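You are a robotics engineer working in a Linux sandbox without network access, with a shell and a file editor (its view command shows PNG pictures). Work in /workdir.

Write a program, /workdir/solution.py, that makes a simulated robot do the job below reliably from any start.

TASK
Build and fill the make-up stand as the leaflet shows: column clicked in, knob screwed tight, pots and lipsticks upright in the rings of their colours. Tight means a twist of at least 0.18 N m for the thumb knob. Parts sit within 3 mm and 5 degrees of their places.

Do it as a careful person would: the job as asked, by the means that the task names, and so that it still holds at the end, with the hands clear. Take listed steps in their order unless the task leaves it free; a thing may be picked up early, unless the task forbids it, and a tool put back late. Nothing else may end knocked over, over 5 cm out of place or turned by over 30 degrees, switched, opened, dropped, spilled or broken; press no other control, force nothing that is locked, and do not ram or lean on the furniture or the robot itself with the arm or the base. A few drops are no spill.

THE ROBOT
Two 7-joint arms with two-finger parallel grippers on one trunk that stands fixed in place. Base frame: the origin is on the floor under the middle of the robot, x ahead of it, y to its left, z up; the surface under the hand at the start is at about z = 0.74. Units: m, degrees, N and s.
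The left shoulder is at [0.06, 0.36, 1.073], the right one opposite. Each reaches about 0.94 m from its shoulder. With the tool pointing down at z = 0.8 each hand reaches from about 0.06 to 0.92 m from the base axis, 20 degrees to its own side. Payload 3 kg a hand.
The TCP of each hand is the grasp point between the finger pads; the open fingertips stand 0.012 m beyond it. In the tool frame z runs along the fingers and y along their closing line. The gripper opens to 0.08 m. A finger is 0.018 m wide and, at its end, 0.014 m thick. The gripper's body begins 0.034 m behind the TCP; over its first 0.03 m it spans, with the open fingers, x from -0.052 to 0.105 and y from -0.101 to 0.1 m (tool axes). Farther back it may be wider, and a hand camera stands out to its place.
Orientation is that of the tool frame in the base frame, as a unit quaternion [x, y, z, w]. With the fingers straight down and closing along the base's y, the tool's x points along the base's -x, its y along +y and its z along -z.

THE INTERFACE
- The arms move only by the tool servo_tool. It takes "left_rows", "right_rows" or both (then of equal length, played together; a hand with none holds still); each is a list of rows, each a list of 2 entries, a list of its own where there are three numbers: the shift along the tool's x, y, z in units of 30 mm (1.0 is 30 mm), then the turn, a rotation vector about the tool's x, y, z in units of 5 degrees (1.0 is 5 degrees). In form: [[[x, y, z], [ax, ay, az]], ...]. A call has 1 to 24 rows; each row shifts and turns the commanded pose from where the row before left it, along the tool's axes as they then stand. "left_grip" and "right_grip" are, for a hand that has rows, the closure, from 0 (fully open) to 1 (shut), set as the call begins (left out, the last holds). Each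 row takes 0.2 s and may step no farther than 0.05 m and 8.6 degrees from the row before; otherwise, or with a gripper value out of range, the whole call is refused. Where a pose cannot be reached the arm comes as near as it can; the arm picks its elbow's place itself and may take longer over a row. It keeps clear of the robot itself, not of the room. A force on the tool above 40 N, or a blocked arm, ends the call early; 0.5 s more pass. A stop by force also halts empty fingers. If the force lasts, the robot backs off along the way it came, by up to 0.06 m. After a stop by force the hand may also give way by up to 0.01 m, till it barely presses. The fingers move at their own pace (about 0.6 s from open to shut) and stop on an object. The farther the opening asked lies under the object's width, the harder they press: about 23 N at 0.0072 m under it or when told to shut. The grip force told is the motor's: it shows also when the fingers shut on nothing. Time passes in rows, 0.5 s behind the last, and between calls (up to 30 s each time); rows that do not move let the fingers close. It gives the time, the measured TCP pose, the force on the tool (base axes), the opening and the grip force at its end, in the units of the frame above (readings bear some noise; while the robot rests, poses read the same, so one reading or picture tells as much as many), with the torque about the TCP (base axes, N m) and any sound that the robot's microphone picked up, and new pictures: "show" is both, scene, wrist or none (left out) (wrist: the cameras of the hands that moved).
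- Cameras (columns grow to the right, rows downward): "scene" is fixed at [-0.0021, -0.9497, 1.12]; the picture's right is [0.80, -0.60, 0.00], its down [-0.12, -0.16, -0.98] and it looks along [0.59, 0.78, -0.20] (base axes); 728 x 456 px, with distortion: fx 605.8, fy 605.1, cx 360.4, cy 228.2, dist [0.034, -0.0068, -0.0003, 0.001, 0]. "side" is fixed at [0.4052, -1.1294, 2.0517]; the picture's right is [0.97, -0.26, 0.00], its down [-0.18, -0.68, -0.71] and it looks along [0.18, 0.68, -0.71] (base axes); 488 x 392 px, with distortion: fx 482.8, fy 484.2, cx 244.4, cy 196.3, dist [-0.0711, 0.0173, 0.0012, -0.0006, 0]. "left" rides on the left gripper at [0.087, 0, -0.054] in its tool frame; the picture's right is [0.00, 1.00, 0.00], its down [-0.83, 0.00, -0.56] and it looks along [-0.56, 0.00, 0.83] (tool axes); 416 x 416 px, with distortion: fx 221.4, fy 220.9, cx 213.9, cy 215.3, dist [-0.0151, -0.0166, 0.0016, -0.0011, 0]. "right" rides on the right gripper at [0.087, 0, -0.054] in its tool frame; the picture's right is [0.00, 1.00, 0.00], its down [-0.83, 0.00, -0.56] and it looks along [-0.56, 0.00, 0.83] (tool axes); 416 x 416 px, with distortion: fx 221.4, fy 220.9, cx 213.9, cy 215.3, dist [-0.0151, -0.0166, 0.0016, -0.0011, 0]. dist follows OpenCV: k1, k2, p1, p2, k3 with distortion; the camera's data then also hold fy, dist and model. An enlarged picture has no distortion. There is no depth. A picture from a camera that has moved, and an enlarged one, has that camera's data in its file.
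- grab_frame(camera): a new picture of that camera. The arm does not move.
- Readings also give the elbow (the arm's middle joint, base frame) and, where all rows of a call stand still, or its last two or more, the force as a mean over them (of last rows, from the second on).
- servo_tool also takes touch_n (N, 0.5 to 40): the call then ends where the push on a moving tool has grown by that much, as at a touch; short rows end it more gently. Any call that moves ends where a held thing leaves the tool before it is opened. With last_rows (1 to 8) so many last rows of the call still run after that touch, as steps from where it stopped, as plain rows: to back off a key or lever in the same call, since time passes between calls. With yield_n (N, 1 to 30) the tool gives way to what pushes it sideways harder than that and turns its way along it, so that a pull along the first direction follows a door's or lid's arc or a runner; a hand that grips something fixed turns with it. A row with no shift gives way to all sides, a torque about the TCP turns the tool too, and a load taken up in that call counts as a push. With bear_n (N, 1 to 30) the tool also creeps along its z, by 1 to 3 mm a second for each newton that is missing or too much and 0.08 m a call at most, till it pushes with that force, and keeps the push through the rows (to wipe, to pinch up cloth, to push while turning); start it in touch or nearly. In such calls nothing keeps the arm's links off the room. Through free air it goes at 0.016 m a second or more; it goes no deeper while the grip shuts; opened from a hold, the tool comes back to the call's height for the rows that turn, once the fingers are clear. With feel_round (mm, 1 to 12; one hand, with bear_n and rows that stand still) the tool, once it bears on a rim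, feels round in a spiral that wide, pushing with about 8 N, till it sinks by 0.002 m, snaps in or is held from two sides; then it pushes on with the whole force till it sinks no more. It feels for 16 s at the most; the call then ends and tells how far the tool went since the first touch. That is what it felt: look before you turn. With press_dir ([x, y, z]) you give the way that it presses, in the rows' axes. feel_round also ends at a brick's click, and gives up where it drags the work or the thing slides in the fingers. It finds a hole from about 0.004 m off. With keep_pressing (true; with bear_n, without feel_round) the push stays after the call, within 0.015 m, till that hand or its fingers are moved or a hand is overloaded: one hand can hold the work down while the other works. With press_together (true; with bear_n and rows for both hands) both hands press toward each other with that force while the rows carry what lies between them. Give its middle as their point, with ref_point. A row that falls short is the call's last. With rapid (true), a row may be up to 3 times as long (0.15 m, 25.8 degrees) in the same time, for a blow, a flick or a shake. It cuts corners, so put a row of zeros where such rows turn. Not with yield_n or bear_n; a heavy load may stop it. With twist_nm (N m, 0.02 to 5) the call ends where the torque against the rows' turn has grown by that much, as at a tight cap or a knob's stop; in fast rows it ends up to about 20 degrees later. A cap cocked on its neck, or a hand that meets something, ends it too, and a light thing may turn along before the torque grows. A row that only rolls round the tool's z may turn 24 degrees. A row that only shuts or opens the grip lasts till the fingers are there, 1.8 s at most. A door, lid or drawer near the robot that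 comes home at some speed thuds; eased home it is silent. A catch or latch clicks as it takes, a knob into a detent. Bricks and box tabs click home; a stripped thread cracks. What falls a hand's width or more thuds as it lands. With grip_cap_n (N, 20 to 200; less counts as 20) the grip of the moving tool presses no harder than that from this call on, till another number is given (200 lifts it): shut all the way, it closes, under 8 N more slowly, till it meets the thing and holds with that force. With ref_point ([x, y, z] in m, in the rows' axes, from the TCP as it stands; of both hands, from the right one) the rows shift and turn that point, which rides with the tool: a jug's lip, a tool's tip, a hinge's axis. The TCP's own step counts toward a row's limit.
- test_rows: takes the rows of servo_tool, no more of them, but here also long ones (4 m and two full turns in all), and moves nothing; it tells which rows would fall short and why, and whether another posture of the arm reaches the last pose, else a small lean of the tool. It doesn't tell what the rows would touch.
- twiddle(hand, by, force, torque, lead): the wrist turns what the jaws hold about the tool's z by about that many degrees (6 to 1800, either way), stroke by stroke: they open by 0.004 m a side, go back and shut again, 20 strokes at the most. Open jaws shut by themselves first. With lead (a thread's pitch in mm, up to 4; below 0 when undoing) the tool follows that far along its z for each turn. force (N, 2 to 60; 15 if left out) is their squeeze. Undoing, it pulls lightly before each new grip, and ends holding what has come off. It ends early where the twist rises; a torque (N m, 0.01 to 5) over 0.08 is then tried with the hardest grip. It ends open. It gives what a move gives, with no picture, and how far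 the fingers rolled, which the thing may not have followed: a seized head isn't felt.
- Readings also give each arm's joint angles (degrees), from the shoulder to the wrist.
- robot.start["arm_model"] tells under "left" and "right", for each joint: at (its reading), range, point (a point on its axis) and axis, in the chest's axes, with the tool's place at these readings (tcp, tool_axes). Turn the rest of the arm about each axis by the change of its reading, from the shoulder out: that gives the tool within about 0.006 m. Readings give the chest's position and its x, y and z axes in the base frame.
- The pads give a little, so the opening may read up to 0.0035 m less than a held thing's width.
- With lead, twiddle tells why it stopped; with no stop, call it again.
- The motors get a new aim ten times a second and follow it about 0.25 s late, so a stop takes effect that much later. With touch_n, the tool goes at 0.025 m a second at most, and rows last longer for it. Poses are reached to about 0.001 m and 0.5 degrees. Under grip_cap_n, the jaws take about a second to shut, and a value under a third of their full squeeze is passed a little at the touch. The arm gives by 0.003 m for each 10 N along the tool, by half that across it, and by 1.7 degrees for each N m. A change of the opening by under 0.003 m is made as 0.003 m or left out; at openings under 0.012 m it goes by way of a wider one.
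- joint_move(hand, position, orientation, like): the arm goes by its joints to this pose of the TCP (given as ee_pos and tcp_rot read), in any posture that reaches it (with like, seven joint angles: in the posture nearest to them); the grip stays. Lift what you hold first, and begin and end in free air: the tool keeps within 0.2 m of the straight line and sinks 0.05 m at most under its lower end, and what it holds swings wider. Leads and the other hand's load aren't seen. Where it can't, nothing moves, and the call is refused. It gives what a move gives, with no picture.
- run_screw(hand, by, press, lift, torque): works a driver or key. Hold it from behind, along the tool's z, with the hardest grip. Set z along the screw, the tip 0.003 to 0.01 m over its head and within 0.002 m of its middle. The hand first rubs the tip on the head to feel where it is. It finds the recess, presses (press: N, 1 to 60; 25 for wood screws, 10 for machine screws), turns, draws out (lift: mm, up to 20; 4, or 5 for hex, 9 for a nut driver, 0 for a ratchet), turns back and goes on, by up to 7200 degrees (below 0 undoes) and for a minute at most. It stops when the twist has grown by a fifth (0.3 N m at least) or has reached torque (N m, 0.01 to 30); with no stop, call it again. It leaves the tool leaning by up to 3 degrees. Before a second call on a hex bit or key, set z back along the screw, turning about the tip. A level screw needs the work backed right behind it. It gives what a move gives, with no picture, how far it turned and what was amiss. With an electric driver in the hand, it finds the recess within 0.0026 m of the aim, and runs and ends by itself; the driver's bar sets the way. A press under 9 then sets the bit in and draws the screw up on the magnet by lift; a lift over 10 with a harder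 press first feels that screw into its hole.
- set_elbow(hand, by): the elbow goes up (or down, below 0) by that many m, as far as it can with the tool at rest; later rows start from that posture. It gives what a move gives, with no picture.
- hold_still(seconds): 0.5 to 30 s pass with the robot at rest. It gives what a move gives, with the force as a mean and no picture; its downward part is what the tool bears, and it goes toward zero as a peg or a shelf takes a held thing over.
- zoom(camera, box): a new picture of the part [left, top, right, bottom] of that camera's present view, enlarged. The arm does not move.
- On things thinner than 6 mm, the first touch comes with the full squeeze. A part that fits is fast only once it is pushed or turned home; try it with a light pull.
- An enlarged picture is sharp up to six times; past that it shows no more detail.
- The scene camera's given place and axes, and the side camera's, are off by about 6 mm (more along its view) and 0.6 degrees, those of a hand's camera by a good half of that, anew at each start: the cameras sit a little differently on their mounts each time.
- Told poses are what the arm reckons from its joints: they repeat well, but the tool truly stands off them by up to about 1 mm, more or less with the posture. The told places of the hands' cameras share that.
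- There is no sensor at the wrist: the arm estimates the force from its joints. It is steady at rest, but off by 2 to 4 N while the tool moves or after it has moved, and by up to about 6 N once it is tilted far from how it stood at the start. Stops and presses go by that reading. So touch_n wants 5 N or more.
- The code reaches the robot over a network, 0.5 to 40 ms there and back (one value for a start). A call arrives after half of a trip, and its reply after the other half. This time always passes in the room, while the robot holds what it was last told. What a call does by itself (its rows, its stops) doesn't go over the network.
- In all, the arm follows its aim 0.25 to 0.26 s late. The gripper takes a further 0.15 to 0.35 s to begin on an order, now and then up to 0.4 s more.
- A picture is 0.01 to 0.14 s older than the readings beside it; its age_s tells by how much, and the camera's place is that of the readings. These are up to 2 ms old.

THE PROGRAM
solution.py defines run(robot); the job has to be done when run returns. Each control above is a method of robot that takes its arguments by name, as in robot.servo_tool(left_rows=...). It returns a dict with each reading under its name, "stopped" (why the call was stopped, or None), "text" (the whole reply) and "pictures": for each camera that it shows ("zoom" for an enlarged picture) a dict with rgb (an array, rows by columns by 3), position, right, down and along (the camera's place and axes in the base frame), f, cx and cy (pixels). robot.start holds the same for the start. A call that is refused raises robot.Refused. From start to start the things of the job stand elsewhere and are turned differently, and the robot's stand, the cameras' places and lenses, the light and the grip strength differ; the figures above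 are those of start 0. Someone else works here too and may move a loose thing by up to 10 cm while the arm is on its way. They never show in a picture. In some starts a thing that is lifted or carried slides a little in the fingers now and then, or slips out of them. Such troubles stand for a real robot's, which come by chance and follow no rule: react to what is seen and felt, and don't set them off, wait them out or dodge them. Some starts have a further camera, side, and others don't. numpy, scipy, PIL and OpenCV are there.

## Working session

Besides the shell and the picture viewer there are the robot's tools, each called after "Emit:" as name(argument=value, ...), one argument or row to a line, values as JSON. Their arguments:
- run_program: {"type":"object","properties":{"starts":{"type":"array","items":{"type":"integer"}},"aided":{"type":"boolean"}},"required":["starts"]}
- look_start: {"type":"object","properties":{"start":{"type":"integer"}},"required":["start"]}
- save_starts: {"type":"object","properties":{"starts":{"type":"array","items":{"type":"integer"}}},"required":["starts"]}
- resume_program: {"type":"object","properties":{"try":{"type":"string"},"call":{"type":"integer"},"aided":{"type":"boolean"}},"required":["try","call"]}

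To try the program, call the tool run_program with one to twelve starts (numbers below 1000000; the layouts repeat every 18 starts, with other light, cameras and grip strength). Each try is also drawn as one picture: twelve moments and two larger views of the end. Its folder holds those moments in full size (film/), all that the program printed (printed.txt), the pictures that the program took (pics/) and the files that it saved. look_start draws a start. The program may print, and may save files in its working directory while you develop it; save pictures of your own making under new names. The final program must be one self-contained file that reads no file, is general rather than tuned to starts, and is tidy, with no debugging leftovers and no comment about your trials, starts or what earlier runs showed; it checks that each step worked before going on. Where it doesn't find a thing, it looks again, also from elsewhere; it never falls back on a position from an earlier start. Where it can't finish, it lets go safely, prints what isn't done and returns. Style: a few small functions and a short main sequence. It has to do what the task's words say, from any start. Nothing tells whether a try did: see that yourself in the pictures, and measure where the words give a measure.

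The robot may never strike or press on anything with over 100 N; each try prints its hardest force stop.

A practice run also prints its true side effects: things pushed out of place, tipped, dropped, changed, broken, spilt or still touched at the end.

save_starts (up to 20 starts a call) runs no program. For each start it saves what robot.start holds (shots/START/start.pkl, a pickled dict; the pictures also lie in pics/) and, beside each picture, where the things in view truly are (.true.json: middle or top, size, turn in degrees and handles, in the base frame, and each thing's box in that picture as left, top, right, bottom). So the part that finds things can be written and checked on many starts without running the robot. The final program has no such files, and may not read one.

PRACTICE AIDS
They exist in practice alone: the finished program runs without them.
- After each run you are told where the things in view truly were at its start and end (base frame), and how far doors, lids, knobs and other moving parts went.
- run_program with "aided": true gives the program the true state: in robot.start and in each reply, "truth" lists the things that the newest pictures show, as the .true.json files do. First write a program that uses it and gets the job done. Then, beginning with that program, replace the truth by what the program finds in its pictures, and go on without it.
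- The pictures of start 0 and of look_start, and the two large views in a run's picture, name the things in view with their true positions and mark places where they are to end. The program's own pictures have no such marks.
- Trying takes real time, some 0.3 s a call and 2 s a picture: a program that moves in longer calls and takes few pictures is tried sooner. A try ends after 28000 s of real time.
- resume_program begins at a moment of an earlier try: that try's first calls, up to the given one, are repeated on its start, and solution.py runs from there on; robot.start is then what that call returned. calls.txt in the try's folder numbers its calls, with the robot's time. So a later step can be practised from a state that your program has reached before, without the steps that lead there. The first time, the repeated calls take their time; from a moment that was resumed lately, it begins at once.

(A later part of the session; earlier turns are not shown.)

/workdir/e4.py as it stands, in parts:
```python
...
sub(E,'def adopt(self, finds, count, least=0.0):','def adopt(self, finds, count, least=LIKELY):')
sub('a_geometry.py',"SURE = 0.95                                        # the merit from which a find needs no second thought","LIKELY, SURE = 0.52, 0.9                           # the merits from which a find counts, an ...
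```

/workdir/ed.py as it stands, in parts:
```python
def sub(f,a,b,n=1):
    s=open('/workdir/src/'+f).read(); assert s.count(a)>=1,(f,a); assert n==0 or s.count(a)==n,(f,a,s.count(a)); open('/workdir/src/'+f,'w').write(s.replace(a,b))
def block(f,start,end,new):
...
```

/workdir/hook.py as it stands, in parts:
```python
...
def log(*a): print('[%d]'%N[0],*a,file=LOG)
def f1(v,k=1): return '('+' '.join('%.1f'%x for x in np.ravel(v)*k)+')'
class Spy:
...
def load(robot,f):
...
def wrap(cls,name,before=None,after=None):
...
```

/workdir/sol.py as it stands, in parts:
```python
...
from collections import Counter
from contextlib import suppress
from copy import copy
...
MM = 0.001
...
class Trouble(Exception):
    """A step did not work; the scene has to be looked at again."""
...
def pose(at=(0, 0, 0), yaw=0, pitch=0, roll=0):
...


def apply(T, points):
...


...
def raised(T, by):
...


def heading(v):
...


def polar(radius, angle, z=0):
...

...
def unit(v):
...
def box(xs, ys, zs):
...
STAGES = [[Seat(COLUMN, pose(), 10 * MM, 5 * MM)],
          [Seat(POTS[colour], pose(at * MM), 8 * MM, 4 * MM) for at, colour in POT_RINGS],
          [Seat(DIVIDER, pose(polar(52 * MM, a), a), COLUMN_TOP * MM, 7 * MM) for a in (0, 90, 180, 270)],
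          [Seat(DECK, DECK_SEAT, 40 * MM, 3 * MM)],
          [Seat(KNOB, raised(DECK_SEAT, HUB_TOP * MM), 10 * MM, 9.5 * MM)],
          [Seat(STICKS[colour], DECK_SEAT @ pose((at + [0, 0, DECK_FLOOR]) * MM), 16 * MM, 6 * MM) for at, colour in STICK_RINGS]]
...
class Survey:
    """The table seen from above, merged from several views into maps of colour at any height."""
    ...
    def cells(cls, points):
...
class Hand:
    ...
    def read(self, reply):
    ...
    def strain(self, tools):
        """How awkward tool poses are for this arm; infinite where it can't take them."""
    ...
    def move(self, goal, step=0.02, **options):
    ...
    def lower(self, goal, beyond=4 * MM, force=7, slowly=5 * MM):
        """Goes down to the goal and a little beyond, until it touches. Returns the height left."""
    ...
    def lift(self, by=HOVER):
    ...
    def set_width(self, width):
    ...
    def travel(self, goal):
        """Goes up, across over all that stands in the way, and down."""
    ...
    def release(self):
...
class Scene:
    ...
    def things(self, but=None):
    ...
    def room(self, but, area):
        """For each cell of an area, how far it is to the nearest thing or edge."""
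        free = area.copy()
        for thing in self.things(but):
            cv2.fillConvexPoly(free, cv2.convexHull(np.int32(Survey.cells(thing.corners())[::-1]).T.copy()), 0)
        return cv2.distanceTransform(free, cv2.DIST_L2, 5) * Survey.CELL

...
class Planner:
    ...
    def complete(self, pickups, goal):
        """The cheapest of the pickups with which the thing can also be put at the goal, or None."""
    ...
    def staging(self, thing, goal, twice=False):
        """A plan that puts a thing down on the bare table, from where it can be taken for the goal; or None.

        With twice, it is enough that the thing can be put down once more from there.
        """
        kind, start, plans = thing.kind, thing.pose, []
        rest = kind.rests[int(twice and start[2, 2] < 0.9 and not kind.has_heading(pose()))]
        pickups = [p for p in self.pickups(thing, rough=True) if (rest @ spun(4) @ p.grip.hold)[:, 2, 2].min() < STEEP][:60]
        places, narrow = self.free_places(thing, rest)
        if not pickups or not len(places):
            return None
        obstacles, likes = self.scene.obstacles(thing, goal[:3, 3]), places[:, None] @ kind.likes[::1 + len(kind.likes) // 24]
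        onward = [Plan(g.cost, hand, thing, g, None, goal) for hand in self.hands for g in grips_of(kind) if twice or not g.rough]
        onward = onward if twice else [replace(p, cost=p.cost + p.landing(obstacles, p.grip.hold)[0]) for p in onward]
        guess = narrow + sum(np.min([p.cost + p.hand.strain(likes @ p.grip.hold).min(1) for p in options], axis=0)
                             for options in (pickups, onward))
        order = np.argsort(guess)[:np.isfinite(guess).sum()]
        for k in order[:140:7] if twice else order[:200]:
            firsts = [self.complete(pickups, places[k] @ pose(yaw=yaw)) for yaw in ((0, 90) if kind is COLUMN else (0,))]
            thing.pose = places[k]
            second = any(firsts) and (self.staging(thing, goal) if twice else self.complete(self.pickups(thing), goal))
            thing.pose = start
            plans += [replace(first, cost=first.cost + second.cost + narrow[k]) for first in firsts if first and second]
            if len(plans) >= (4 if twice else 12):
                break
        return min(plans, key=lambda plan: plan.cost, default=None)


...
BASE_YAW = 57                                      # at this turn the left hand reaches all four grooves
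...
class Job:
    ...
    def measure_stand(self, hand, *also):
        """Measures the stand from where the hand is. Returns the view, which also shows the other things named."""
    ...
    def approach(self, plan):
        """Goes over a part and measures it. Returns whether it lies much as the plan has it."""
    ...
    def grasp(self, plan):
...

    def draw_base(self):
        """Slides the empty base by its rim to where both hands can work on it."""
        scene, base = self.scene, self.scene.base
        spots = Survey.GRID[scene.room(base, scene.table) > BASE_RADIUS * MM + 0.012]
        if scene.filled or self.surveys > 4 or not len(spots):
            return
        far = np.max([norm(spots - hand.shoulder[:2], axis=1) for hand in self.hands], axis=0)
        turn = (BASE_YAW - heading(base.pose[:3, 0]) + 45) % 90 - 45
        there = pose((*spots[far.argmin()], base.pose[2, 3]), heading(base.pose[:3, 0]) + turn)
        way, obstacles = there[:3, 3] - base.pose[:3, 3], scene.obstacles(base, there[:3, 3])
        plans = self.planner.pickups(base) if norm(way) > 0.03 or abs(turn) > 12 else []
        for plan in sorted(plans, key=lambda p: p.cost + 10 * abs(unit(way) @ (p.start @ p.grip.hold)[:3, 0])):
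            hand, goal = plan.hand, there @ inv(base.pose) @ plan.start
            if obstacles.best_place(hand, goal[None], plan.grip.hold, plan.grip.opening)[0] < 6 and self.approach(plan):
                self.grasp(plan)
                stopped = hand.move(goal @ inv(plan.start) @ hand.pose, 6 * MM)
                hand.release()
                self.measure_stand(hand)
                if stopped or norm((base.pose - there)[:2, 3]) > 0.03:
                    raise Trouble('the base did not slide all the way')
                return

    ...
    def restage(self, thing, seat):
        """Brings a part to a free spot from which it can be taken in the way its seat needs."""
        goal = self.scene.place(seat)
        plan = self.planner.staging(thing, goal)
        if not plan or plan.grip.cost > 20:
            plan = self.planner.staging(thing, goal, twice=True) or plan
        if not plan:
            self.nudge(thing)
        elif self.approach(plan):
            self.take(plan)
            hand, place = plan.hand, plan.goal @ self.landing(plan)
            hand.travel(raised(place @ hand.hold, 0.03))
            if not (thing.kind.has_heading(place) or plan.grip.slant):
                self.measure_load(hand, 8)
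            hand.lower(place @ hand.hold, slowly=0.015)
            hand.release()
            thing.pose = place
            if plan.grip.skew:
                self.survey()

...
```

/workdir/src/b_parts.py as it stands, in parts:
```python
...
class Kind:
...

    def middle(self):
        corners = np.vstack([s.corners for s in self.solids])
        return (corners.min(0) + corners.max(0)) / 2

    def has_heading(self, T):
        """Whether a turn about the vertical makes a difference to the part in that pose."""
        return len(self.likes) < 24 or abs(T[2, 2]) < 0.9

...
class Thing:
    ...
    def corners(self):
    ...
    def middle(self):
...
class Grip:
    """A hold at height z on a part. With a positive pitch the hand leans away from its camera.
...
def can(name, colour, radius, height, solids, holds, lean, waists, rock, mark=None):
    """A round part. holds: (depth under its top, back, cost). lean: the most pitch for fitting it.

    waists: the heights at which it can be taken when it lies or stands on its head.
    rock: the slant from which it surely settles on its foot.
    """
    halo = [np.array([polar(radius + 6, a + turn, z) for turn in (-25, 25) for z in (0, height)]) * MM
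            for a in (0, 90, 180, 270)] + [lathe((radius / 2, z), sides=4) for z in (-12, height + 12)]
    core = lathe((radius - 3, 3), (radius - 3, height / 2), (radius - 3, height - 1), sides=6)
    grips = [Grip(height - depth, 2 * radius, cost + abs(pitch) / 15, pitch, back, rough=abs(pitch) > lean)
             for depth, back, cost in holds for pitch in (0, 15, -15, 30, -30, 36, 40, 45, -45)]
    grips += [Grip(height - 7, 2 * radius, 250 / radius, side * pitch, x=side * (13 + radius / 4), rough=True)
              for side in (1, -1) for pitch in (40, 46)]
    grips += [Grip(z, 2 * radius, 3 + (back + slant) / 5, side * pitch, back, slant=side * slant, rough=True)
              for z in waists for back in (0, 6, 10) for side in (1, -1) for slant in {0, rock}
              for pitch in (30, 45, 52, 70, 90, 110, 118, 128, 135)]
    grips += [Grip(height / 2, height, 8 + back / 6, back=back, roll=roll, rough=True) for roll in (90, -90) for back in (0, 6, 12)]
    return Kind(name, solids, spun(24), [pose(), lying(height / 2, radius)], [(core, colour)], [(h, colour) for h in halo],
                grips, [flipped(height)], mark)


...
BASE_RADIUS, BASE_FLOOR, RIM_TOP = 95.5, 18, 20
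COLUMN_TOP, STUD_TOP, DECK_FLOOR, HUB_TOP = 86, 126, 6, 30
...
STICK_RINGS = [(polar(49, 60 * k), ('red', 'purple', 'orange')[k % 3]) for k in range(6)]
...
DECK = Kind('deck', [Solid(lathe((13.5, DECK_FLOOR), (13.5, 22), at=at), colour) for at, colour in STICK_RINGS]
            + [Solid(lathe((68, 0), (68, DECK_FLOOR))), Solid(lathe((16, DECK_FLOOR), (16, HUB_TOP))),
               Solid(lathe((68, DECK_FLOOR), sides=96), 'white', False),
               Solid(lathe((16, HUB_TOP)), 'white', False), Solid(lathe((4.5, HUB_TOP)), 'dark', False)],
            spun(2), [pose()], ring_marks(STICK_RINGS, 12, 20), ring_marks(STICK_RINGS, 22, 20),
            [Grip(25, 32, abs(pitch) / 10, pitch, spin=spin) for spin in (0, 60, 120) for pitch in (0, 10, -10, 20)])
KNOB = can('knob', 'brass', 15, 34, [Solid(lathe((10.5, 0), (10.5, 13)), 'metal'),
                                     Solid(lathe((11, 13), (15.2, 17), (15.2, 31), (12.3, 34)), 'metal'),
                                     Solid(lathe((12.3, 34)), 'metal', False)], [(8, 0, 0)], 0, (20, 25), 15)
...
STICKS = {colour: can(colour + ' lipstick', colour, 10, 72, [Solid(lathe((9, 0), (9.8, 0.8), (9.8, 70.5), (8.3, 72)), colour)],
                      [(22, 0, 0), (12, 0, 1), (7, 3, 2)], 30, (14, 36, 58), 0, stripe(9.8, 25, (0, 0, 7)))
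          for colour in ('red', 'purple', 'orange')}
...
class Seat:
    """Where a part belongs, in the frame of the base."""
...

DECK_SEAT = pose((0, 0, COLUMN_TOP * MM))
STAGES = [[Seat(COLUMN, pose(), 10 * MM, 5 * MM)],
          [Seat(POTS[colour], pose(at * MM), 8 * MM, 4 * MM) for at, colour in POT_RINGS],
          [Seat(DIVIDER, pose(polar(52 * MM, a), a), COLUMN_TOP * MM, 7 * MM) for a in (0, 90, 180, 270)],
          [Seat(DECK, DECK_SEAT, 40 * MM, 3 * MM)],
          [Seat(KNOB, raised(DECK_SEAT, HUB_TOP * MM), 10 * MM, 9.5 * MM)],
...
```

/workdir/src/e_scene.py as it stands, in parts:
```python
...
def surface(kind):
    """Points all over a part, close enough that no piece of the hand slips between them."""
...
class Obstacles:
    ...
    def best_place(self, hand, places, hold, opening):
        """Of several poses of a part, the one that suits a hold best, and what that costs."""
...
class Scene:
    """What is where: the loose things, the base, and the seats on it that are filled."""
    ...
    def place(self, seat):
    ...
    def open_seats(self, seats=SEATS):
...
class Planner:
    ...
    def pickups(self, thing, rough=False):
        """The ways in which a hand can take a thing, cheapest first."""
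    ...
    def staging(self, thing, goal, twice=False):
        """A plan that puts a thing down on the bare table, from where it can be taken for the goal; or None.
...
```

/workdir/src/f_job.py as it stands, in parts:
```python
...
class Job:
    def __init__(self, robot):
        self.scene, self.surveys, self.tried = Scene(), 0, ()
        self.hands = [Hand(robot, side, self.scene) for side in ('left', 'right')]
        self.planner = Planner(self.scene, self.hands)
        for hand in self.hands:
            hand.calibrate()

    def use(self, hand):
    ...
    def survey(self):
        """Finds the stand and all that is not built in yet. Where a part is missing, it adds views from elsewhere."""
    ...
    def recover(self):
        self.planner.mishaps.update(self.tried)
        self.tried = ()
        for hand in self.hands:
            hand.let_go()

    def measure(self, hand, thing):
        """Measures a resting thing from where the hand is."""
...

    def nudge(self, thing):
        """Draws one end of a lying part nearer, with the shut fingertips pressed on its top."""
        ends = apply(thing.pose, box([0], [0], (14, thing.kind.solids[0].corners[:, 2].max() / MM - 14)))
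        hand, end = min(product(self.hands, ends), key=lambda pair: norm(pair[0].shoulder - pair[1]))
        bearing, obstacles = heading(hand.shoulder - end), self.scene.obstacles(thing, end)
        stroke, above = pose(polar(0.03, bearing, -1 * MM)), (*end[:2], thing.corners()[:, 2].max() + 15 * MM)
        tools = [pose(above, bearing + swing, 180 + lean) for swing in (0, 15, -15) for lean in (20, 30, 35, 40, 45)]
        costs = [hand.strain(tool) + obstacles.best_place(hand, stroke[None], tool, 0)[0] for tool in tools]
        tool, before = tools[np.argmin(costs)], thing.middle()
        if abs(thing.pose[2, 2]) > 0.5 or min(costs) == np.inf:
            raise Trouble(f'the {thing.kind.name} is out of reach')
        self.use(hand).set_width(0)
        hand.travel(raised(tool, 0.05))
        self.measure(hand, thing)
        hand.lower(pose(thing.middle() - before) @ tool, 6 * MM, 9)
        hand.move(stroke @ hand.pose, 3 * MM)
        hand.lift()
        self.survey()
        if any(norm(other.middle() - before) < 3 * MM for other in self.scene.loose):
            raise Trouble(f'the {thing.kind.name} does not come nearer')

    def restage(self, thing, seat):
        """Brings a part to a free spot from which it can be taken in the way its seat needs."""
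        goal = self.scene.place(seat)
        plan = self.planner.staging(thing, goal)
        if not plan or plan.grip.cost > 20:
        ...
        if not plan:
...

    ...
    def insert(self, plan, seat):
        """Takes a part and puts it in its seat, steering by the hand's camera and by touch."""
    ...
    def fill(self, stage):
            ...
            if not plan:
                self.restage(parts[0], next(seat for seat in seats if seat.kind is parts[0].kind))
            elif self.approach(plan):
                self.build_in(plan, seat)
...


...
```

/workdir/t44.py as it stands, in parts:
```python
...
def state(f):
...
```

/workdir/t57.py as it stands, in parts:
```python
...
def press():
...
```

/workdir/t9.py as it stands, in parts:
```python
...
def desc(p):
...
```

```bash
cd /workdir; cp -r src src_035; cat > /tmp/e.py <<'E'
import sys; sys.path.insert(0,'/workdir')
from ed import *
block('src/f_job.py','    def nudge(self, thing):','    def restage(self, thing, seat):','''    def nudge(self, thing):
        """Draws a lying part a little way along, with the shut fingertips pressed on its top."""
        stroke, before = pose(polar(0.03, self.planner.way_out(thing), -1 * MM)), thing.middle()
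        cost, hand, tool = min(self.planner.presses(thing, stroke), key=lambda press: press[0])
        if abs(thing.pose[2, 2]) > 0.5 or cost == np.inf:
            raise Trouble(f'the {thing.kind.name} is out of reach')
        self.use(hand).set_width(0)
        hand.travel(raised(tool, 0.05))
        self.measure(hand, thing)
        hand.lower(pose(thing.middle() - before) @ tool, 6 * MM, 9)
        hand.move(stroke @ hand.pose, 3 * MM)
        hand.lift()
        self.survey()
        if any(norm(other.middle() - before) < 3 * MM for other in self.scene.loose):
            raise Trouble(f'the {thing.kind.name} does not come along')

''')
sub('src/f_job.py',"""                self.restage(parts[0], next(seat for seat in seats if seat.kind is parts[0].kind))
""","""                part = parts[self.setbacks % len(parts)]
                self.restage(part, next(seat for seat in seats if seat.kind is part.kind))
""")
sub('src/f_job.py',"self.scene, self.surveys, self.tried = Scene(), 0, ()","self.scene, self.surveys, self.setbacks, self.tried = Scene(), 0, 0, ()")
sub('src/f_job.py',"""        self.tried = ()
        for hand""","""        self.setbacks, self.tried = self.setbacks + 1, ()
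        for hand""")
sub('src/b_parts.py',"""    def middle(self):
        return apply(self.pose, self.kind.middle())
""","""    def middle(self):
        return apply(self.pose, self.kind.middle())

    def ends(self):
        \"\"\"Two points on its axis, each a fingertip's width from one end.\"\"\"
        return apply(self.pose, box([0], [0], (14, self.kind.solids[0].corners[:, 2].max() / MM - 14)))
""")
sub('src/b_parts.py',"""    grips += [Grip(height / 2, height,""","""    grips += [Grip(z, 2 * radius, 9 + abs(skew) / 5, side * pitch, 8, skew=skew, rough=True) for z in (20, height - 20)
              for side in (1, -1) for pitch in (52, 62, 75, 90, 105, 118, 128) for skew in (20, -20, 40, -40) if height > 6 * radius]
    grips += [Grip(height / 2, height,""")
s=open('/workdir/src/e_scene.py').read().rstrip('\n')+'''

    def way_out(self, thing):
        """The bearing in which to draw a part that no hand can take: toward a shoulder, or out from behind the stand."""
        home = heading(min((hand.shoulder - end for hand, end in product(self.hands, thing.ends())), key=norm))
        start, tree = thing.pose, self.scene.obstacles(thing).tree
        bearings = [home + swing for swing in sorted(range(-150, 181, 30), key=abs) if self.scene.filled]
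        for distance, bearing in product((0.03, 0.06, 0.09, 0.12), bearings):
            way = [pose(polar(step, bearing)) @ start for step in np.arange(distance, 0.01, -0.015)]
            thing.pose = way[0]
            clear = min(tree.query(apply(T, surface(thing.kind)))[0].min() for T in way) > 3 * MM
            found, thing.pose = clear and self.pickups(thing, rough=True), start
            if found:
                return bearing
        return home

    def presses(self, thing, stroke):
        """Yields cost, hand and tool pose for a stroke with the shut fingertips, best on the part's leading end."""
        obstacles, top = self.scene.obstacles(thing, thing.middle()), thing.corners()[:, 2].max() + 15 * MM
        ends = sorted(thing.ends(), key=lambda end: -end @ stroke[:3, 3])
        for hand, k, swing, lean in product(self.hands, (0, 1), range(-180, 180, 15), (20, 30, 35, 40, 45, 10, 0, -15)):
            tool = pose((*ends[k][:2], top), heading(stroke[:3, 3]) + swing, 180 + lean)
            yield 8 * k + abs(swing) / 45 + sum(obstacles.best_place(hand, T[None], tool, 0)[0] for T in (pose(), stroke)), hand, tool


'''
open('/workdir/src/e_scene.py','w').write(s)
E
python3 /tmp/e.py; ./build.sh; cat build.sh; tail -c 300 src_035/e_scene.py | cat -A | tail -3; head -3 src/f_job.py; grep -n "nudge" hook.py; grep -l NUDGE runs/03*/log.txt runs/028*/log.txt
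```

```text
#!/bin/sh
cd /workdir && cat src/*.py > sol.py
        return min(plans, key=lambda plan: plan.cost, default=None)$
$
$
# ---------------------------------------------------------------- the job

BASE_YAW = 57                                      # at this turn the left hand reaches all four grooves
74:wrap(Job,'nudge',lambda s,t:log('NUDGE',t.kind.name))
runs/031_start235/log.txt
runs/031_start237/log.txt
runs/031_start240/log.txt
runs/031_start241/log.txt
runs/031_start243/log.txt
runs/033_start253/log.txt
runs/033_start255/log.txt
runs/033_start259/log.txt
runs/033_start261/log.txt
runs/033_start262/log.txt
runs/033_start264/log.txt
runs/033_start265/log.txt
runs/035_start266/log.txt
runs/035_start267/log.txt
runs/035_start268/log.txt
runs/035_start269/log.txt
runs/035_start270/log.txt
runs/035_start271/log.txt
runs/035_start272/log.txt
runs/028_start204/log.txt
runs/028_start206/log.txt
runs/028_start215/log.txtTraceback (most recent call last):
  File "/tmp/e.py", line 3, in <module>
    block('src/f_job.py','    def nudge(self, thing):','    def restage(self, thing, seat):','''    def nudge(self, thing):
    ~~~~~^^^^^^^^^^^^^^^^^^^^^^^^^^^^^^^^^^^^^^^^^^^^^^^^^^^^^^^^^^^^^^^^^^^^^^^^^^^^^^^^^^^^^^^^^^^^^^^^^^^^^^^^^^^^^^^^^^
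            """Draws a lying part a little way along, with the shut fingertips pressed on its top."""
            ^^^^^^^^^^^^^^^^^^^^^^^^^^^^^^^^^^^^^^^^^^^^^^^^^^^^^^^^^^^^^^^^^^^^^^^^^^^^^^^^^^^^^^^^^
    ...<13 lines>...
    
    
    ''')
    ^^^^
  File "/workdir/ed.py", line 4, in block
    s=open('/workdir/src/'+f).read(); i=s.index(start); j=s.index(end,i) if end else len(s); open('/workdir/src/'+f,'w').write(s[:i]+new+s[j:])
      ~~~~^^^^^^^^^^^^^^^^^^^
FileNotFoundError: [Errno 2] No such file or directory: '/workdir/src/src/f_job.py'
```

```bash
cd /workdir; sed -i "s#('src/#('#" /tmp/e.py; python3 /tmp/e.py; ./build.sh; cat > t58.py <<'E'
from t44 import *
import glob,re
for d in sys.argv[1:]:
  L=open('runs/'+d+'/log.txt').read().split('\n'); seen=set()
  for l in L:
    if 'NUDGE' not in l: continue
    n=int(l[1:l.index(']')]); name=l.split('NUDGE ')[1].strip()
    try: sc,H,P=state('runs/%s/state_%03d.pkl'%(d,n))
    except Exception: continue
    for t in [t for t in sc.loose if t.kind.name==name and abs(t.pose[2,2])<.5]:
        key=tuple(np.round(t.middle()*100))
        if key in seen: continue
        seen.add(key); t0=time.time()
        b=P.way_out(t); stroke=pose(polar(.03,b,-MM)); c,h,T=min(P.presses(t,stroke),key=lambda p:p[0])
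        hand,end=min(product(H,t.ends()),key=lambda p:norm(p[0].shoulder-p[1])); be,ob=heading(hand.shoulder-end),sc.obstacles(t,end)
        tools=[pose((*end[:2],T[2,3]),be+s,180+le) for s in(0,15,-15) for le in(20,30,35,40,45)]; cs=[hand.strain(q)+ob.best_place(hand,pose(polar(.03,be,-MM))[None],q,0)[0] for q in tools]; O=tools[np.argmin(cs)]
        D=lambda T:'%s t%.0f d%.0f'%(f1(T[:2,3],1000),np.degrees(np.arccos(min(1,-T[2,2]))),heading(T[:3,2]))
        print(d[:3],d[9:],n,name,'b%.0f'%b,'c%.1f'%c,h.side[0],D(T),'same' if norm(O-T)<1e-6 else '| old c%.1f b%.0f %s'%(min(cs),be,D(O)),len(P.pickups(t,True)),'%.0fs'%(time.time()-t0),flush=True)
E
(python3 t58.py 031_start235 031_start237 031_start240 031_start243 033_start253 033_start255 033_start261 033_start262 033_start265 > /tmp/m1.txt & python3 t58.py 035_start266 035_start267 035_start268 035_start269 035_start270 035_start271 035_start272 > /tmp/m2.txt; wait); cat /tmp/m1.txt /tmp/m2.txt
```

```text
031 237 73 column b179 c0.3 l (898.7 351.6) t30 d14 same 0 5s
031 243 109 column b-174 c0.3 l (903.6 443.3) t30 d21 same 0 5s
031 243 179 column b-178 c0.3 l (915.3 383.2) t35 d17 same 0 5s
033 253 70 column b-178 c5.0 l (939.5 394.4) t35 d2 | old c4.8 b-178 (939.5 394.4) t35 d17 0 5s
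033 261 71 column b-174 c0.3 l (899.0 443.8) t30 d21 same 0 5s
033 261 105 column b-174 c0.4 l (911.3 448.7) t35 d21 same 0 4s
033 261 175 column b-174 c0.3 l (884.8 443.2) t20 d21 same 0 5s
033 261 205 column b-174 c0.3 l (888.6 447.5) t30 d21 same 0 5s
035 266 742 orange lipstick b126 cinf l (829.0  63.5) t20 d126 | old cinf b156 (807.8  24.9) t20 d-24 0 6s
035 266 766 orange lipstick b126 cinf l (829.9  65.5) t20 d126 | old cinf b156 (808.9  26.8) t20 d-24 0 6s
035 267 345 divider b129 c3.2 l (727.2 145.5) t0 d-156 | old cinf b159 (707.5 108.5) t20 d-21 0 5s
035 268 695 red lipstick b-204 c1.1 r (921.1 -273.7) t40 d-9 same 3 5s
035 268 751 red lipstick b-85 c2.4 r (896.3 -280.1) t30 d-10 same 7 5s
035 268 811 red lipstick b-295 c4.2 r (905.7 -253.1) t40 d-10 | old c0.0 b-175 (883.1 -290.9) t30 d-10 3 5s
035 268 977 red lipstick b-296 c2.6 r (895.4 -258.3) t40 d-11 | old c0.0 b-176 (878.0 -298.7) t30 d-11 0 5s
035 269 1011 purple lipstick b32 cinf l (707.6  -0.1) t20 d32 | old cinf b152 (675.3  29.7) t20 d-28 0 14s
035 270 782 red lipstick b-277 c9.2 r (765.3 -57.4) t30 d113 | old cinf b-157 (765.3 -57.4) t20 d23 0 8s
035 272 644 red lipstick b-67 cinf l (850.6 -36.7) t20 d-67 | old cinf b-157 (807.9 -47.5) t20 d23 0 12s
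```

```bash
cd /workdir; cat > /tmp/e.py <<'E'
import sys; sys.path.insert(0,'/workdir')
from ed import *
block('e_scene.py','    def way_out(self, thing):',None,'''    def ways_out(self, thing):
        """Yields bearings in which to draw a part that no hand can take: out from behind the stand, or toward a shoulder."""
        home = heading(min((hand.shoulder - end for hand, end in product(self.hands, thing.ends())), key=norm))
        start, tree = thing.pose, self.scene.obstacles(thing).tree
        bearings = [home + swing for swing in sorted(range(-150, 181, 30), key=abs) if self.scene.filled]
        for distance, bearing in product((0.03, 0.06, 0.09, 0.12), bearings):
            way = [pose(polar(step, bearing)) @ start for step in np.arange(distance, 0.01, -0.015)]
            thing.pose = way[0]
            clear = min(tree.query(apply(T, surface(thing.kind)))[0].min() for T in way) > 3 * MM
            found, thing.pose = clear and self.pickups(thing, rough=True), start
            yield from [bearing] * bool(found)
        yield home

    def stroke(self, thing, bearing):
        """A hand, its pose and its shift for drawing a lying part along with the shut fingertips, or None."""
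        obstacles, top = self.scene.obstacles(thing, thing.middle()), thing.corners()[:, 2].max() + 15 * MM
        shift, best = pose(polar(0.03, bearing, -1 * MM)), (np.inf, None)
        trailing, leading = sorted(thing.ends(), key=lambda end: end @ shift[:3, 3])
        for hand, end, swing, lean in product(self.hands, (leading, trailing), range(-180, 180, 15), (20, 30, 35, 40, 45, 10, 0, -15)):
            tool, cost = pose((*end[:2], top), bearing + swing, 180 + lean), 8 * (end is trailing) + abs(swing) / 90
            if cost + hand.strain(tool) < best[0]:
                cost += sum(obstacles.best_place(hand, T[None], tool, 0)[0] for T in (pose(), shift))
                best = min(best, (cost, (hand, tool, shift)), key=lambda pair: pair[0])
        return best[1]


''')
block('f_job.py','    def nudge(self, thing):','        self.use(hand).set_width(0)\n        hand.travel(raised(tool, 0.05))','''    def nudge(self, thing):
        """Draws a lying part a little way along, with the shut fingertips pressed on its top."""
        strokes = (self.planner.stroke(thing, bearing) for bearing in self.planner.ways_out(thing))
        stroke = abs(thing.pose[2, 2]) < 0.5 and next(filter(None, strokes), None)
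        if not stroke:
            raise Trouble(f'the {thing.kind.name} is out of reach')
        (hand, tool, shift), before = stroke, thing.middle()
''')
sub('f_job.py',"hand.move(stroke @ hand.pose, 3 * MM)","hand.move(shift @ hand.pose, 3 * MM)")
E
python3 /tmp/e.py; ./build.sh; cat > t59.py <<'E'
# plays the recovery on paper: nudges (moving the part 25 mm) until a staging plan exists
from t44 import *
D=lambda T:'%s t%.0f d%.0f'%(f1(T[:2,3],1000),np.degrees(np.arccos(min(1,-T[2,2]))),heading(T[:3,2]))
for f in sys.argv[1:]:
    sc,H,P=state('runs/'+f+'.pkl'); st=next(s for s in STAGES if sc.open_seats(s))
    t=[t for t in sc.loose if any(t.kind is q.kind for q in sc.open_seats(st)) and t.pose[2,2]<.9][0]; goal=sc.place([q for q in sc.open_seats(st) if q.kind is t.kind][0])
    for n in range(7):
        t0=time.time(); p=P.staging(t,goal) or P.staging(t,goal,True)
        if p: print(f,n,f1(t.middle(),1000),'STAGE',desc(p),'skew',p.grip.skew,'up%.0f'%p.goal[2,2],f1(p.goal[:2,3],1000),'%.0fs'%(time.time()-t0),flush=True); break
        s=next(filter(None,(P.stroke(t,b) for b in P.ways_out(t))),None)
        print(f,n,f1(t.middle(),1000),s and (s[0].side,D(s[1]),'b%.0f'%heading(s[2][:3,3])),'%.0fs'%(time.time()-t0),flush=True)
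        if not s: break
        t.pose=pose((*s[2][:2,3]*.8,0))@t.pose
E
(timeout 560 python3 t59.py 035_start266/state_742 035_start267/state_345 035_start268/state_695 033_start253/state_070 > /tmp/m1.txt & timeout 560 python3 t59.py 035_start270/state_782 035_start272/state_644 > /tmp/m2.txt; wait); cat /tmp/m1.txt /tmp/m2.txt
```

```text
035_start266/state_742 0 (818.4  44.2 750.0) None 30s
035_start267/state_345 0 (717.4 127.0 742.0) ('left', '(727.2 145.5) t0 d-156', 'b129') 2s
035_start267/state_345 1 (702.3 145.7 742.0) ('left', '(692.5 127.2) t15 d-125', 'b160') 2s
035_start267/state_345 2 (679.8 154.0 742.0) STAGE l20.5/t30 skew 0 up0 (585.8 200.9) 1s
035_start268/state_695 0 (935.3 -257.0 750.0) STAGE r39.7/t38s40 skew -40 up0 (666.3 -515.5) 132s
033_start253/state_070 0 (944.9 438.1 757.0) ('left', '(939.5 394.4) t35 d17', 'b-178') 6s
033_start253/state_070 1 (920.9 437.2 757.0) STAGE l17.2/t35s35 skew -35 up0 (772.5 117.7) 7s
035_start270/state_782 0 (785.8 -65.3 750.1) ('right', '(765.3 -57.4) t30 d113', 'b83') 9s
035_start270/state_782 1 (788.6 -41.5 750.1) STAGE r36.7/t15s40 skew 40 up0 (747.6 -443.1) 116s
035_start272/state_644 0 (829.3 -42.1 750.0) None 47s
```

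```bash
cd /workdir; cat > /tmp/e.py <<'E'
import sys; sys.path.insert(0,'/workdir')
from ed import *
block('b_parts.py',"    grips += [Grip(z, 2 * radius, 9 + abs(skew)","    grips += [Grip(height / 2, height,","")
block('f_job.py','    def draw_base(self):','    def nudge(self, thing):','''    def slide(self, handle, there):
        """Slides the stand to a pose, holding it by one of its parts. Returns whether a hand could do so."""
        scene, start = self.scene, self.scene.base.pose
        with scene.base.put(there):
            way, obstacles = unit((there - start)[:3, 3]), scene.obstacles(handle, there[:3, 3])
        for plan in sorted(self.planner.pickups(handle), key=lambda p: p.cost + 10 * abs(way @ (p.start @ p.grip.hold)[:3, 0])):
            hand, goal = plan.hand, there @ inv(start) @ plan.start
            if obstacles.best_place(hand, goal[None], plan.grip.hold, plan.grip.opening)[0] < 6 and self.approach(plan):
                start = scene.base.pose
                self.grasp(plan)
                stopped = hand.move(goal @ inv(plan.start) @ hand.pose, 6 * MM)
                scene.base.pose = hand.pose @ inv(hand.origin) @ start
                hand.release()
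                self.measure_stand(hand)
                if stopped or norm((scene.base.pose - there)[:2, 3]) > 0.03:
                    raise Trouble('the stand did not slide all the way')
                return True
        return False

    def draw_base(self):
        """Slides the empty base by its rim to where both hands can work on it."""
        scene, base = self.scene, self.scene.base
        spots = Survey.GRID[scene.room(base, scene.table) > BASE_RADIUS * MM + 0.012]
        if scene.filled or self.surveys > 4 or not len(spots):
            return
        far = np.max([norm(spots - hand.shoulder[:2], axis=1) for hand in self.hands], axis=0)
        turn = (BASE_YAW - heading(base.pose[:3, 0]) + 45) % 90 - 45
        there = pose((*spots[far.argmin()], base.pose[2, 3]), heading(base.pose[:3, 0]) + turn)
        if norm((there - base.pose)[:3, 3]) > 0.03 or abs(turn) > 12:
            self.slide(base, there)

    def make_room(self, thing):
        """Slides the stand by its tight knob, where it keeps the hands from a part. Returns whether it did."""
        scene = self.scene
        there = next(self.planner.stand_places(thing), None) if KNOB_SEAT in scene.filled else None
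        if there is None:
            return False
        scene.filled.remove(KNOB_SEAT)
        try:
            return self.slide(Thing(KNOB, scene.place(KNOB_SEAT)), there)
        finally:
            scene.filled.append(KNOB_SEAT)

''')
sub('f_job.py',"""        if not plan:
            self.nudge(thing)
        elif""","""        if not plan:
            if not self.make_room(thing):
                self.nudge(thing)
        elif""")
sub('b_parts.py',"""DECK_SEAT = pose((0, 0, COLUMN_TOP * MM))
""","""DECK_SEAT = Seat(DECK, pose((0, 0, COLUMN_TOP * MM)), 40 * MM, 3 * MM)
KNOB_SEAT = Seat(KNOB, raised(DECK_SEAT.pose, HUB_TOP * MM), 10 * MM, 9.5 * MM)
""")
block('b_parts.py',"          [Seat(DECK, DECK_SEAT,","SEATS = ","""          [DECK_SEAT],
          [KNOB_SEAT],
          [Seat(STICKS[colour], DECK_SEAT.pose @ pose((at + [0, 0, DECK_FLOOR]) * MM), 16 * MM, 6 * MM) for at, colour in STICK_RINGS]]
""")
sub('b_parts.py',"""    def ends(self):""","""    @contextmanager
    def put(self, T):
        \"\"\"Thinks of the thing as being in another pose for a while.\"\"\"
        before, self.pose = self.pose, T
        yield
        self.pose = before

    def ends(self):""")
sub('a_geometry.py',"from contextlib import suppress","from contextlib import contextmanager, suppress")
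sub('e_scene.py',"""        for thing in self.things(but):
            cv2.fillConvexPoly""","""        for thing in [t for t in (self.base, *self.loose) if t is not but]:
            cv2.fillConvexPoly""")
sub('e_scene.py',"""            thing.pose = places[k]
            second = any(firsts) and (self.staging(thing, goal) if twice else self.complete(self.pickups(thing), goal))
            thing.pose = start
""","""            with thing.put(places[k]):
                second = any(firsts) and (self.staging(thing, goal) if twice else self.complete(self.pickups(thing), goal))
""")
sub('e_scene.py',"""        kind, start, plans = thing.kind, thing.pose, []
        rest = kind.rests[int(twice and start[2, 2] < 0.9""","""        kind, plans = thing.kind, []
        rest = kind.rests[int(twice and thing.pose[2, 2] < 0.9""")
block('e_scene.py','    def ways_out(self, thing):','    def stroke(self, thing, bearing):','''    def frees(self, thing, moved, T):
        """Whether a hand could take a part once that, or another thing, were moved to a pose."""
        with moved.put(T):
            return bool(self.pickups(thing, rough=True))

    def stand_places(self, thing):
        """Yields poses along the table's edge to which the stand can slide, so that a hand can take a part behind it."""
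        base, room = self.scene.base, self.scene.room(self.scene.base, self.scene.table)
        for distance, bearing in product((0.04, 0.07, 0.1, 0.13), (90, -90, 60, -60)):
            way = np.array([pose(polar(step, bearing)) @ base.pose for step in np.arange(distance + 0.015, 0.02, -0.015)])
            if room[Survey.cells(way[:, :2, 3])].min() > BASE_RADIUS * MM and self.frees(thing, base, way[1]):
                yield way[0]

    def ways_out(self, thing):
        """Yields bearings in which to draw a part that no hand can take: away from the stand, or toward a shoulder."""
        home = heading(min((hand.shoulder - end for hand, end in product(self.hands, thing.ends())), key=norm))
        bearings = [home + swing for swing in sorted(range(-150, 181, 30), key=abs) if self.scene.filled]
        tree = self.scene.obstacles(thing).tree
        for distance, bearing in product((0.03, 0.06, 0.09, 0.12), bearings):
            way = [pose(polar(step, bearing)) @ thing.pose for step in np.arange(distance, 0.01, -0.015)]
            if min(tree.query(apply(T, surface(thing.kind)))[0].min() for T in way) > 3 * MM and self.frees(thing, thing, way[0]):
                yield bearing
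        yield home

''')
E
python3 /tmp/e.py; ./build.sh; grep -n "DECK_SEAT" *.py src/*.py | grep -v "^sol.py" | cut -c1-90; cat > /tmp/p.py <<'E'
s=open('/workdir/t59.py').read()
s=s.replace("        s=next(filter","""        there=next(P.stand_places(t),None) if KNOB_SEAT in sc.filled else None
        if there is not None:
            sc.filled.remove(KNOB_SEAT); pk=P.pickups(Thing(KNOB,sc.place(KNOB_SEAT))); sc.filled.append(KNOB_SEAT)
            print(f,n,'SLIDE',f1((there-sc.base.pose)[:2,3],1000),[desc(p) for p in pk],'%.0fs'%(time.time()-t0),flush=True); sc.base.pose=there; continue
        s=next(filter""").replace("t0=time.time(); p=P.staging","t0=time.time(); goal=sc.place([q for q in sc.open_seats(st) if q.kind is t.kind][0]); p=P.staging")
open('/workdir/t59.py','w').write(s)
E
python3 /tmp/p.py
(timeout 560 python3 t59.py 035_start266/state_742 035_start267/state_345 035_start268/state_695 > /tmp/m1.txt 2>&1 & timeout 560 python3 t59.py 035_start270/state_782 035_start272/state_644 > /tmp/m2.txt 2>&1; wait); cat /tmp/m1.txt /tmp/m2.txt
```

```text
src/b_parts.py:189:DECK_SEAT = Seat(DECK, pose((0, 0, COLUMN_TOP * MM)), 40 * MM, 3 * MM)
src/b_parts.py:190:KNOB_SEAT = Seat(KNOB, raised(DECK_SEAT.pose, HUB_TOP * MM), 10 * MM, 9
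src/b_parts.py:194:          [DECK_SEAT],
src/b_parts.py:196:          [Seat(STICKS[colour], DECK_SEAT.pose @ pose((at + [0, 0, DECK
035_start266/state_742 0 SLIDE (  0.0  55.0) ['l4.3/t0', 'r4.3/t0'] 3s
035_start266/state_742 1 (818.4  44.2 750.0) STAGE r27.0/t28 skew 0 up0 (753.8 -332.3) 70s
035_start267/state_345 0 (717.4 127.0 742.0) ('left', '(727.2 145.5) t0 d-156', 'b129') 2s
035_start267/state_345 1 (702.3 145.7 742.0) ('left', '(692.5 127.2) t15 d-125', 'b160') 2s
035_start267/state_345 2 (679.8 154.0 742.0) STAGE l20.5/t30 skew 0 up0 (585.8 200.9) 1s
035_start268/state_695 0 (935.3 -257.0 750.0) ('right', '(921.1 -273.7) t40 d-9', 'b-174') 24s
035_start268/state_695 1 (911.5 -259.4 750.0) ('right', '(897.2 -276.1) t30 d-9', 'b-174') 21s
035_start268/state_695 2 (887.6 -261.8 750.0) STAGE r20.9/t20 skew 0 up0 (727.6 -503.1) 71s
035_start270/state_782 0 SLIDE (  0.0  85.0) ['l4.3/t0', 'r4.3/t0'] 5s
035_start270/state_782 1 (785.8 -65.3 750.1) STAGE r19.7/t0 skew 0 up0 (707.6 -443.1) 76s
035_start272/state_644 0 SLIDE (  0.0  85.0) ['l4.3/t0', 'r4.3/t0'] 3s
035_start272/state_644 1 (829.3 -42.1 750.0) STAGE r18.5/t28 skew 0 up0 (667.6 -443.1) 63s
```

```bash
cd /workdir; sed -n 45,110p hook.py; cat full.py; sed -n '640,647p' runs/035_start272/calls.txt | cut -c1-120; sed -n '342,347p' runs/035_start267/calls.txt | cut -c1-120
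```

```text
    c=Hand.calibrate; Hand.calibrate=lambda s:None; job.__init__(robot); Hand.calibrate=c
    sc=job.scene; sc.loose=[Thing(KINDS[k],T) for k,T in d['loose']]; sc.table=d['table']; sc.base=Thing(BASE,d['base']); sc.filled=[SEATS[i] for i in d['filled']]
    for h,(m,g) in zip(job.hands,d['hands']): h.mount,h.gain=m,g
    N[0]=int(f.split('_')[-1][:-4]); return job
def wrap(cls,name,before=None,after=None):
    f=getattr(cls,name)
    def g(s,*a,**k):
        if before: before(s,*a,**k)
        r=f(s,*a,**k)
        if after: after(s,r,*a,**k)
        return r
    setattr(cls,name,g)
def pd(p):
    T=p.start@p.grip.approach
    return '%s %s cost %.1f tilt %.0f dir %.0f cam %.0f reach %.3f at %s'%(p.thing.kind.name,p.hand.side,p.cost,np.degrees(np.arccos(min(1,-T[2,2]))),heading(T[:3,2]),heading(T[:3,0]),p.hand.reach(T),f1(T[:3,3],1000))
wrap(Job,'__init__',lambda s,r:JOB.__setitem__(0,s))
wrap(Job,'approach',lambda s,p,*a,**k:(log('GRASP',pd(p)),dump(s)))
wrap(Hand,'lower',None,lambda s,r,*a,**k:log('lower %.1f'%(1000*r),f1(s.pose[:2,3]-a[0][:2,3],1000),'Fz %.0f'%FZ[0]))
def keep(s,vs):
    V=[]
    for v in vs: w=View.__new__(View); w.__dict__.update(v.__dict__); w.maps={}; V.append(w)
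    pickle.dump(V,open('views_%03d.pkl'%N[0],'wb'))
wrap(Survey,'__init__',keep)
wrap(Trouble,'__init__',lambda s,*a:(report('failed'),log('TROUBLE',*a,'elbow y %.3f'%EL[0])))
wrap(Job,'measure',None,lambda s,r,h,t:report('fit',t.pose))
wrap(Job,'measure_stand',None,lambda s,r,h,*a:report('fit'))
wrap(Job,'measure_load',None,lambda s,r,h,*a:report('held',h.load.pose))
wrap(Scene,'inspect',None,lambda s,r,seat,v:report('seat',r[0].pose) if len(v)==1 else log('survey seat',seat.kind.name,'m%.2f'%r[1],r[2],f1(r[0].pose[:3,3]-s.place(seat)[:3,3],1000)))
wrap(Job,'survey',None,lambda s,r:(dump(s),log('SURVEY',len(s.scene.loose),'loose',len(s.scene.filled),'filled; down:',[(t.kind.name,f1(t.middle(),1000)) for t in s.scene.loose if t.pose[2,2]<.9])))
wrap(Job,'nudge',lambda s,t:log('NUDGE',t.kind.name))
import sys; sys.path.insert(0,'/workdir')
import hook, sol
def run(robot):
    sol.run(hook.Spy(robot))
640 1261.5 s servo_tool
641 1261.5 s zoom
642 1263.6 s servo_tool
643 1263.6 s zoom
644 1266.0 s servo_tool
645 1278.0 s servo_tool
646 1278.7 s servo_tool
647 1279.8 s servo_tool
342 582.0 s zoom
343 584.1 s servo_tool
344 584.1 s zoom
345 586.4 s servo_tool
346 607.1 s servo_tool
347 607.8 s servo_tool
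```

```bash
cd /workdir; sed -n 38,46p hook.py; ls runs/035_start272/views* runs/035_start267/views* runs/035_start266/views* | tr '\n' ' '; cat >> hook.py <<'E'
wrap(Job,'slide',lambda s,t,T:log('SLIDE',t.kind.name,f1(s.scene.base.pose[:2,3],1000),f1(T[:2,3],1000)))
E
cat > res.py <<'E'
import sys,os,glob,pickle; sys.path.insert(0,'/workdir')
import hook, sol
from sol import *
AT={272:('035',644),267:('035',345),266:('035',742),270:('035',782)}
def run(robot):
    s=int(os.getcwd().split('start')[-1].split('_')[0]); r,n=AT[s]; d='/workdir/runs/%s_start%d/'%(r,s); robot=hook.Spy(robot)
    job=hook.load(robot,d+'state_%03d.pkl'%n); job.scene.first_views=pickle.load(open(sorted(glob.glob(d+'views_0*'))[0],'rb')); job.surveys=5
    J=sol.Job; sol.Job=lambda robot:job; sol.PATIENCE=3
    try: sol.run(robot)
    finally: sol.Job=J
E
cp res.py solution.py
```

```text
    pickle.dump(dict(rgb=(v.rgb*200).clip(0,255).astype('u1'),camera=v.camera,f=v.f,middle=v.middle,before=b,after=[(KINDS.index(t.kind),t.pose) for t in group],others=[(KINDS.index(t.kind),t.pose) for t in others],tool=v.screens[0].pose,width=[h.width for h in JOB[0].hands]),open('fit_%03d_%s.pkl'%(N[0],name),'wb'))
    FITS.clear()
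def dump(job):
    sc=job.scene
    pickle.dump(dict(loose=[(KINDS.index(t.kind),t.pose) for t in sc.loose],base=sc.base.pose,table=sc.table,filled=[SEATS.index(s) for s in sc.filled],hands=[(h.mount,h.gain) for h in job.hands]),open('state_%03d.pkl'%N[0],'wb'))
def load(robot,f):
    d=pickle.load(open(f,'rb')); job=Job.__new__(Job)
    c=Hand.calibrate; Hand.calibrate=lambda s:None; job.__init__(robot); Hand.calibrate=c
    sc=job.scene; sc.loose=[Thing(KINDS[k],T) for k,T in d['loose']]; sc.table=d['table']; sc.base=Thing(BASE,d['base']); sc.filled=[SEATS[i] for i in d['filled']]
runs/035_start266/views_028.pkl runs/035_start266/views_116.pkl runs/035_start266/views_412.pkl runs/035_start266/views_458.pkl runs/035_start266/views_554.pkl runs/035_start266/views_648.pkl runs/035_start266/views_742.pkl runs/035_start266/views_766.pkl runs/035_start266/views_790.pkl runs/035_start266/views_818.pkl runs/035_start266/views_842.pkl runs/035_start267/views_024.pkl runs/035_start267/views_345.pkl runs/035_start267/views_369.pkl runs/035_start267/views_393.pkl runs/035_start267/views_417.pkl runs/035_start267/views_445.pkl runs/035_start272/views_025.pkl runs/035_start272/views_219.pkl runs/035_start272/views_467.pkl runs/035_start272/views_561.pkl runs/035_start272/views_644.pkl runs/035_start272/views_668.pkl runs/035_start272/views_696.pkl runs/035_start272/views_722.pkl runs/035_start272/views_746.pkl 
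```

Emit:
resume_program(
  try="035_start272",
  call=644,
)

```text
start 272: the program ran to its end; ended at 1763 s after 238 calls; force stops 0; side effects: none; picture: runs/036_start272/film.png
truly, at the start (base frame, m): stand base middle [0.77, 0.121, 0.759], turned 125.0 degrees; pink balm pot middle [0.788, -0.122, 0.765], turned -89.0 degrees; green balm pot middle [0.929, -0.202, 0.758], turned 124.0 degrees; pink balm pot middle [0.93, -0.284, 0.758], turned -25.0 degrees; green balm pot middle [0.803, -0.212, 0.765], turned 77.0 degrees; bamboo divider middle [0.698, 0.514, 0.782], turned 2.0 degrees; bamboo divider middle [0.7, 0.456, 0.782], turned 2.0 degrees; bamboo divider middle [0.702, 0.398, 0.782], turned 2.0 degrees; bamboo divider middle [0.704, 0.34, 0.782], turned 2.0 degrees; upper deck middle [0.835, 0.48, 0.762], turned -88.0 degrees; red-cased lipstick middle [0.572, -0.179, 0.776], turned 75.0 degrees; purple-cased lipstick middle [0.582, -0.262, 0.776], turned -112.0 degrees; orange-cased lipstick middle [0.688, -0.175, 0.783], turned -88.0 degrees; red-cased lipstick middle [0.638, -0.256, 0.783], turned 177.0 degrees; purple-cased lipstick middle [0.671, -0.127, 0.783], turned 7.0 degrees; orange-cased lipstick middle [0.587, -0.136, 0.776], turned 9.0 degrees
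truly, at the end (base frame, m): stand base middle [0.637, 0.071, 0.759], turned 143.0 degrees; pink balm pot middle [0.581, 0.064, 0.776], turned 12.0 degrees; green balm pot middle [0.645, 0.014, 0.776], turned 62.0 degrees; pink balm pot middle [0.694, 0.079, 0.776], turned 101.0 degrees; green balm pot middle [0.63, 0.127, 0.776], turned 143.0 degrees; bamboo divider middle [0.607, 0.03, 0.793], turned 53.0 degrees; bamboo divider middle [0.678, 0.04, 0.793], turned 142.0 degrees; bamboo divider middle [0.597, 0.102, 0.793], turned -37.0 degrees; bamboo divider middle [0.669, 0.112, 0.793], turned -128.0 degrees; upper deck middle [0.638, 0.071, 0.858], turned 142.0 degrees; red-cased lipstick middle [0.599, 0.1, 0.886], turned 31.0 degrees; purple-cased lipstick middle [0.683, 0.089, 0.886], turned -131.0 degrees; orange-cased lipstick middle [0.644, 0.119, 0.886], turned -10.0 degrees; red-cased lipstick middle [0.676, 0.04, 0.886], turned -139.0 degrees; purple-cased lipstick middle [0.592, 0.052, 0.886], turned -4.0 degrees; orange-cased lipstick middle [0.631, 0.021, 0.886], turned -92.0 degrees
Looking again: the stand is not where it was.
Looking again: something is in the way to the red lipstick.
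The stand is built and filled.
```

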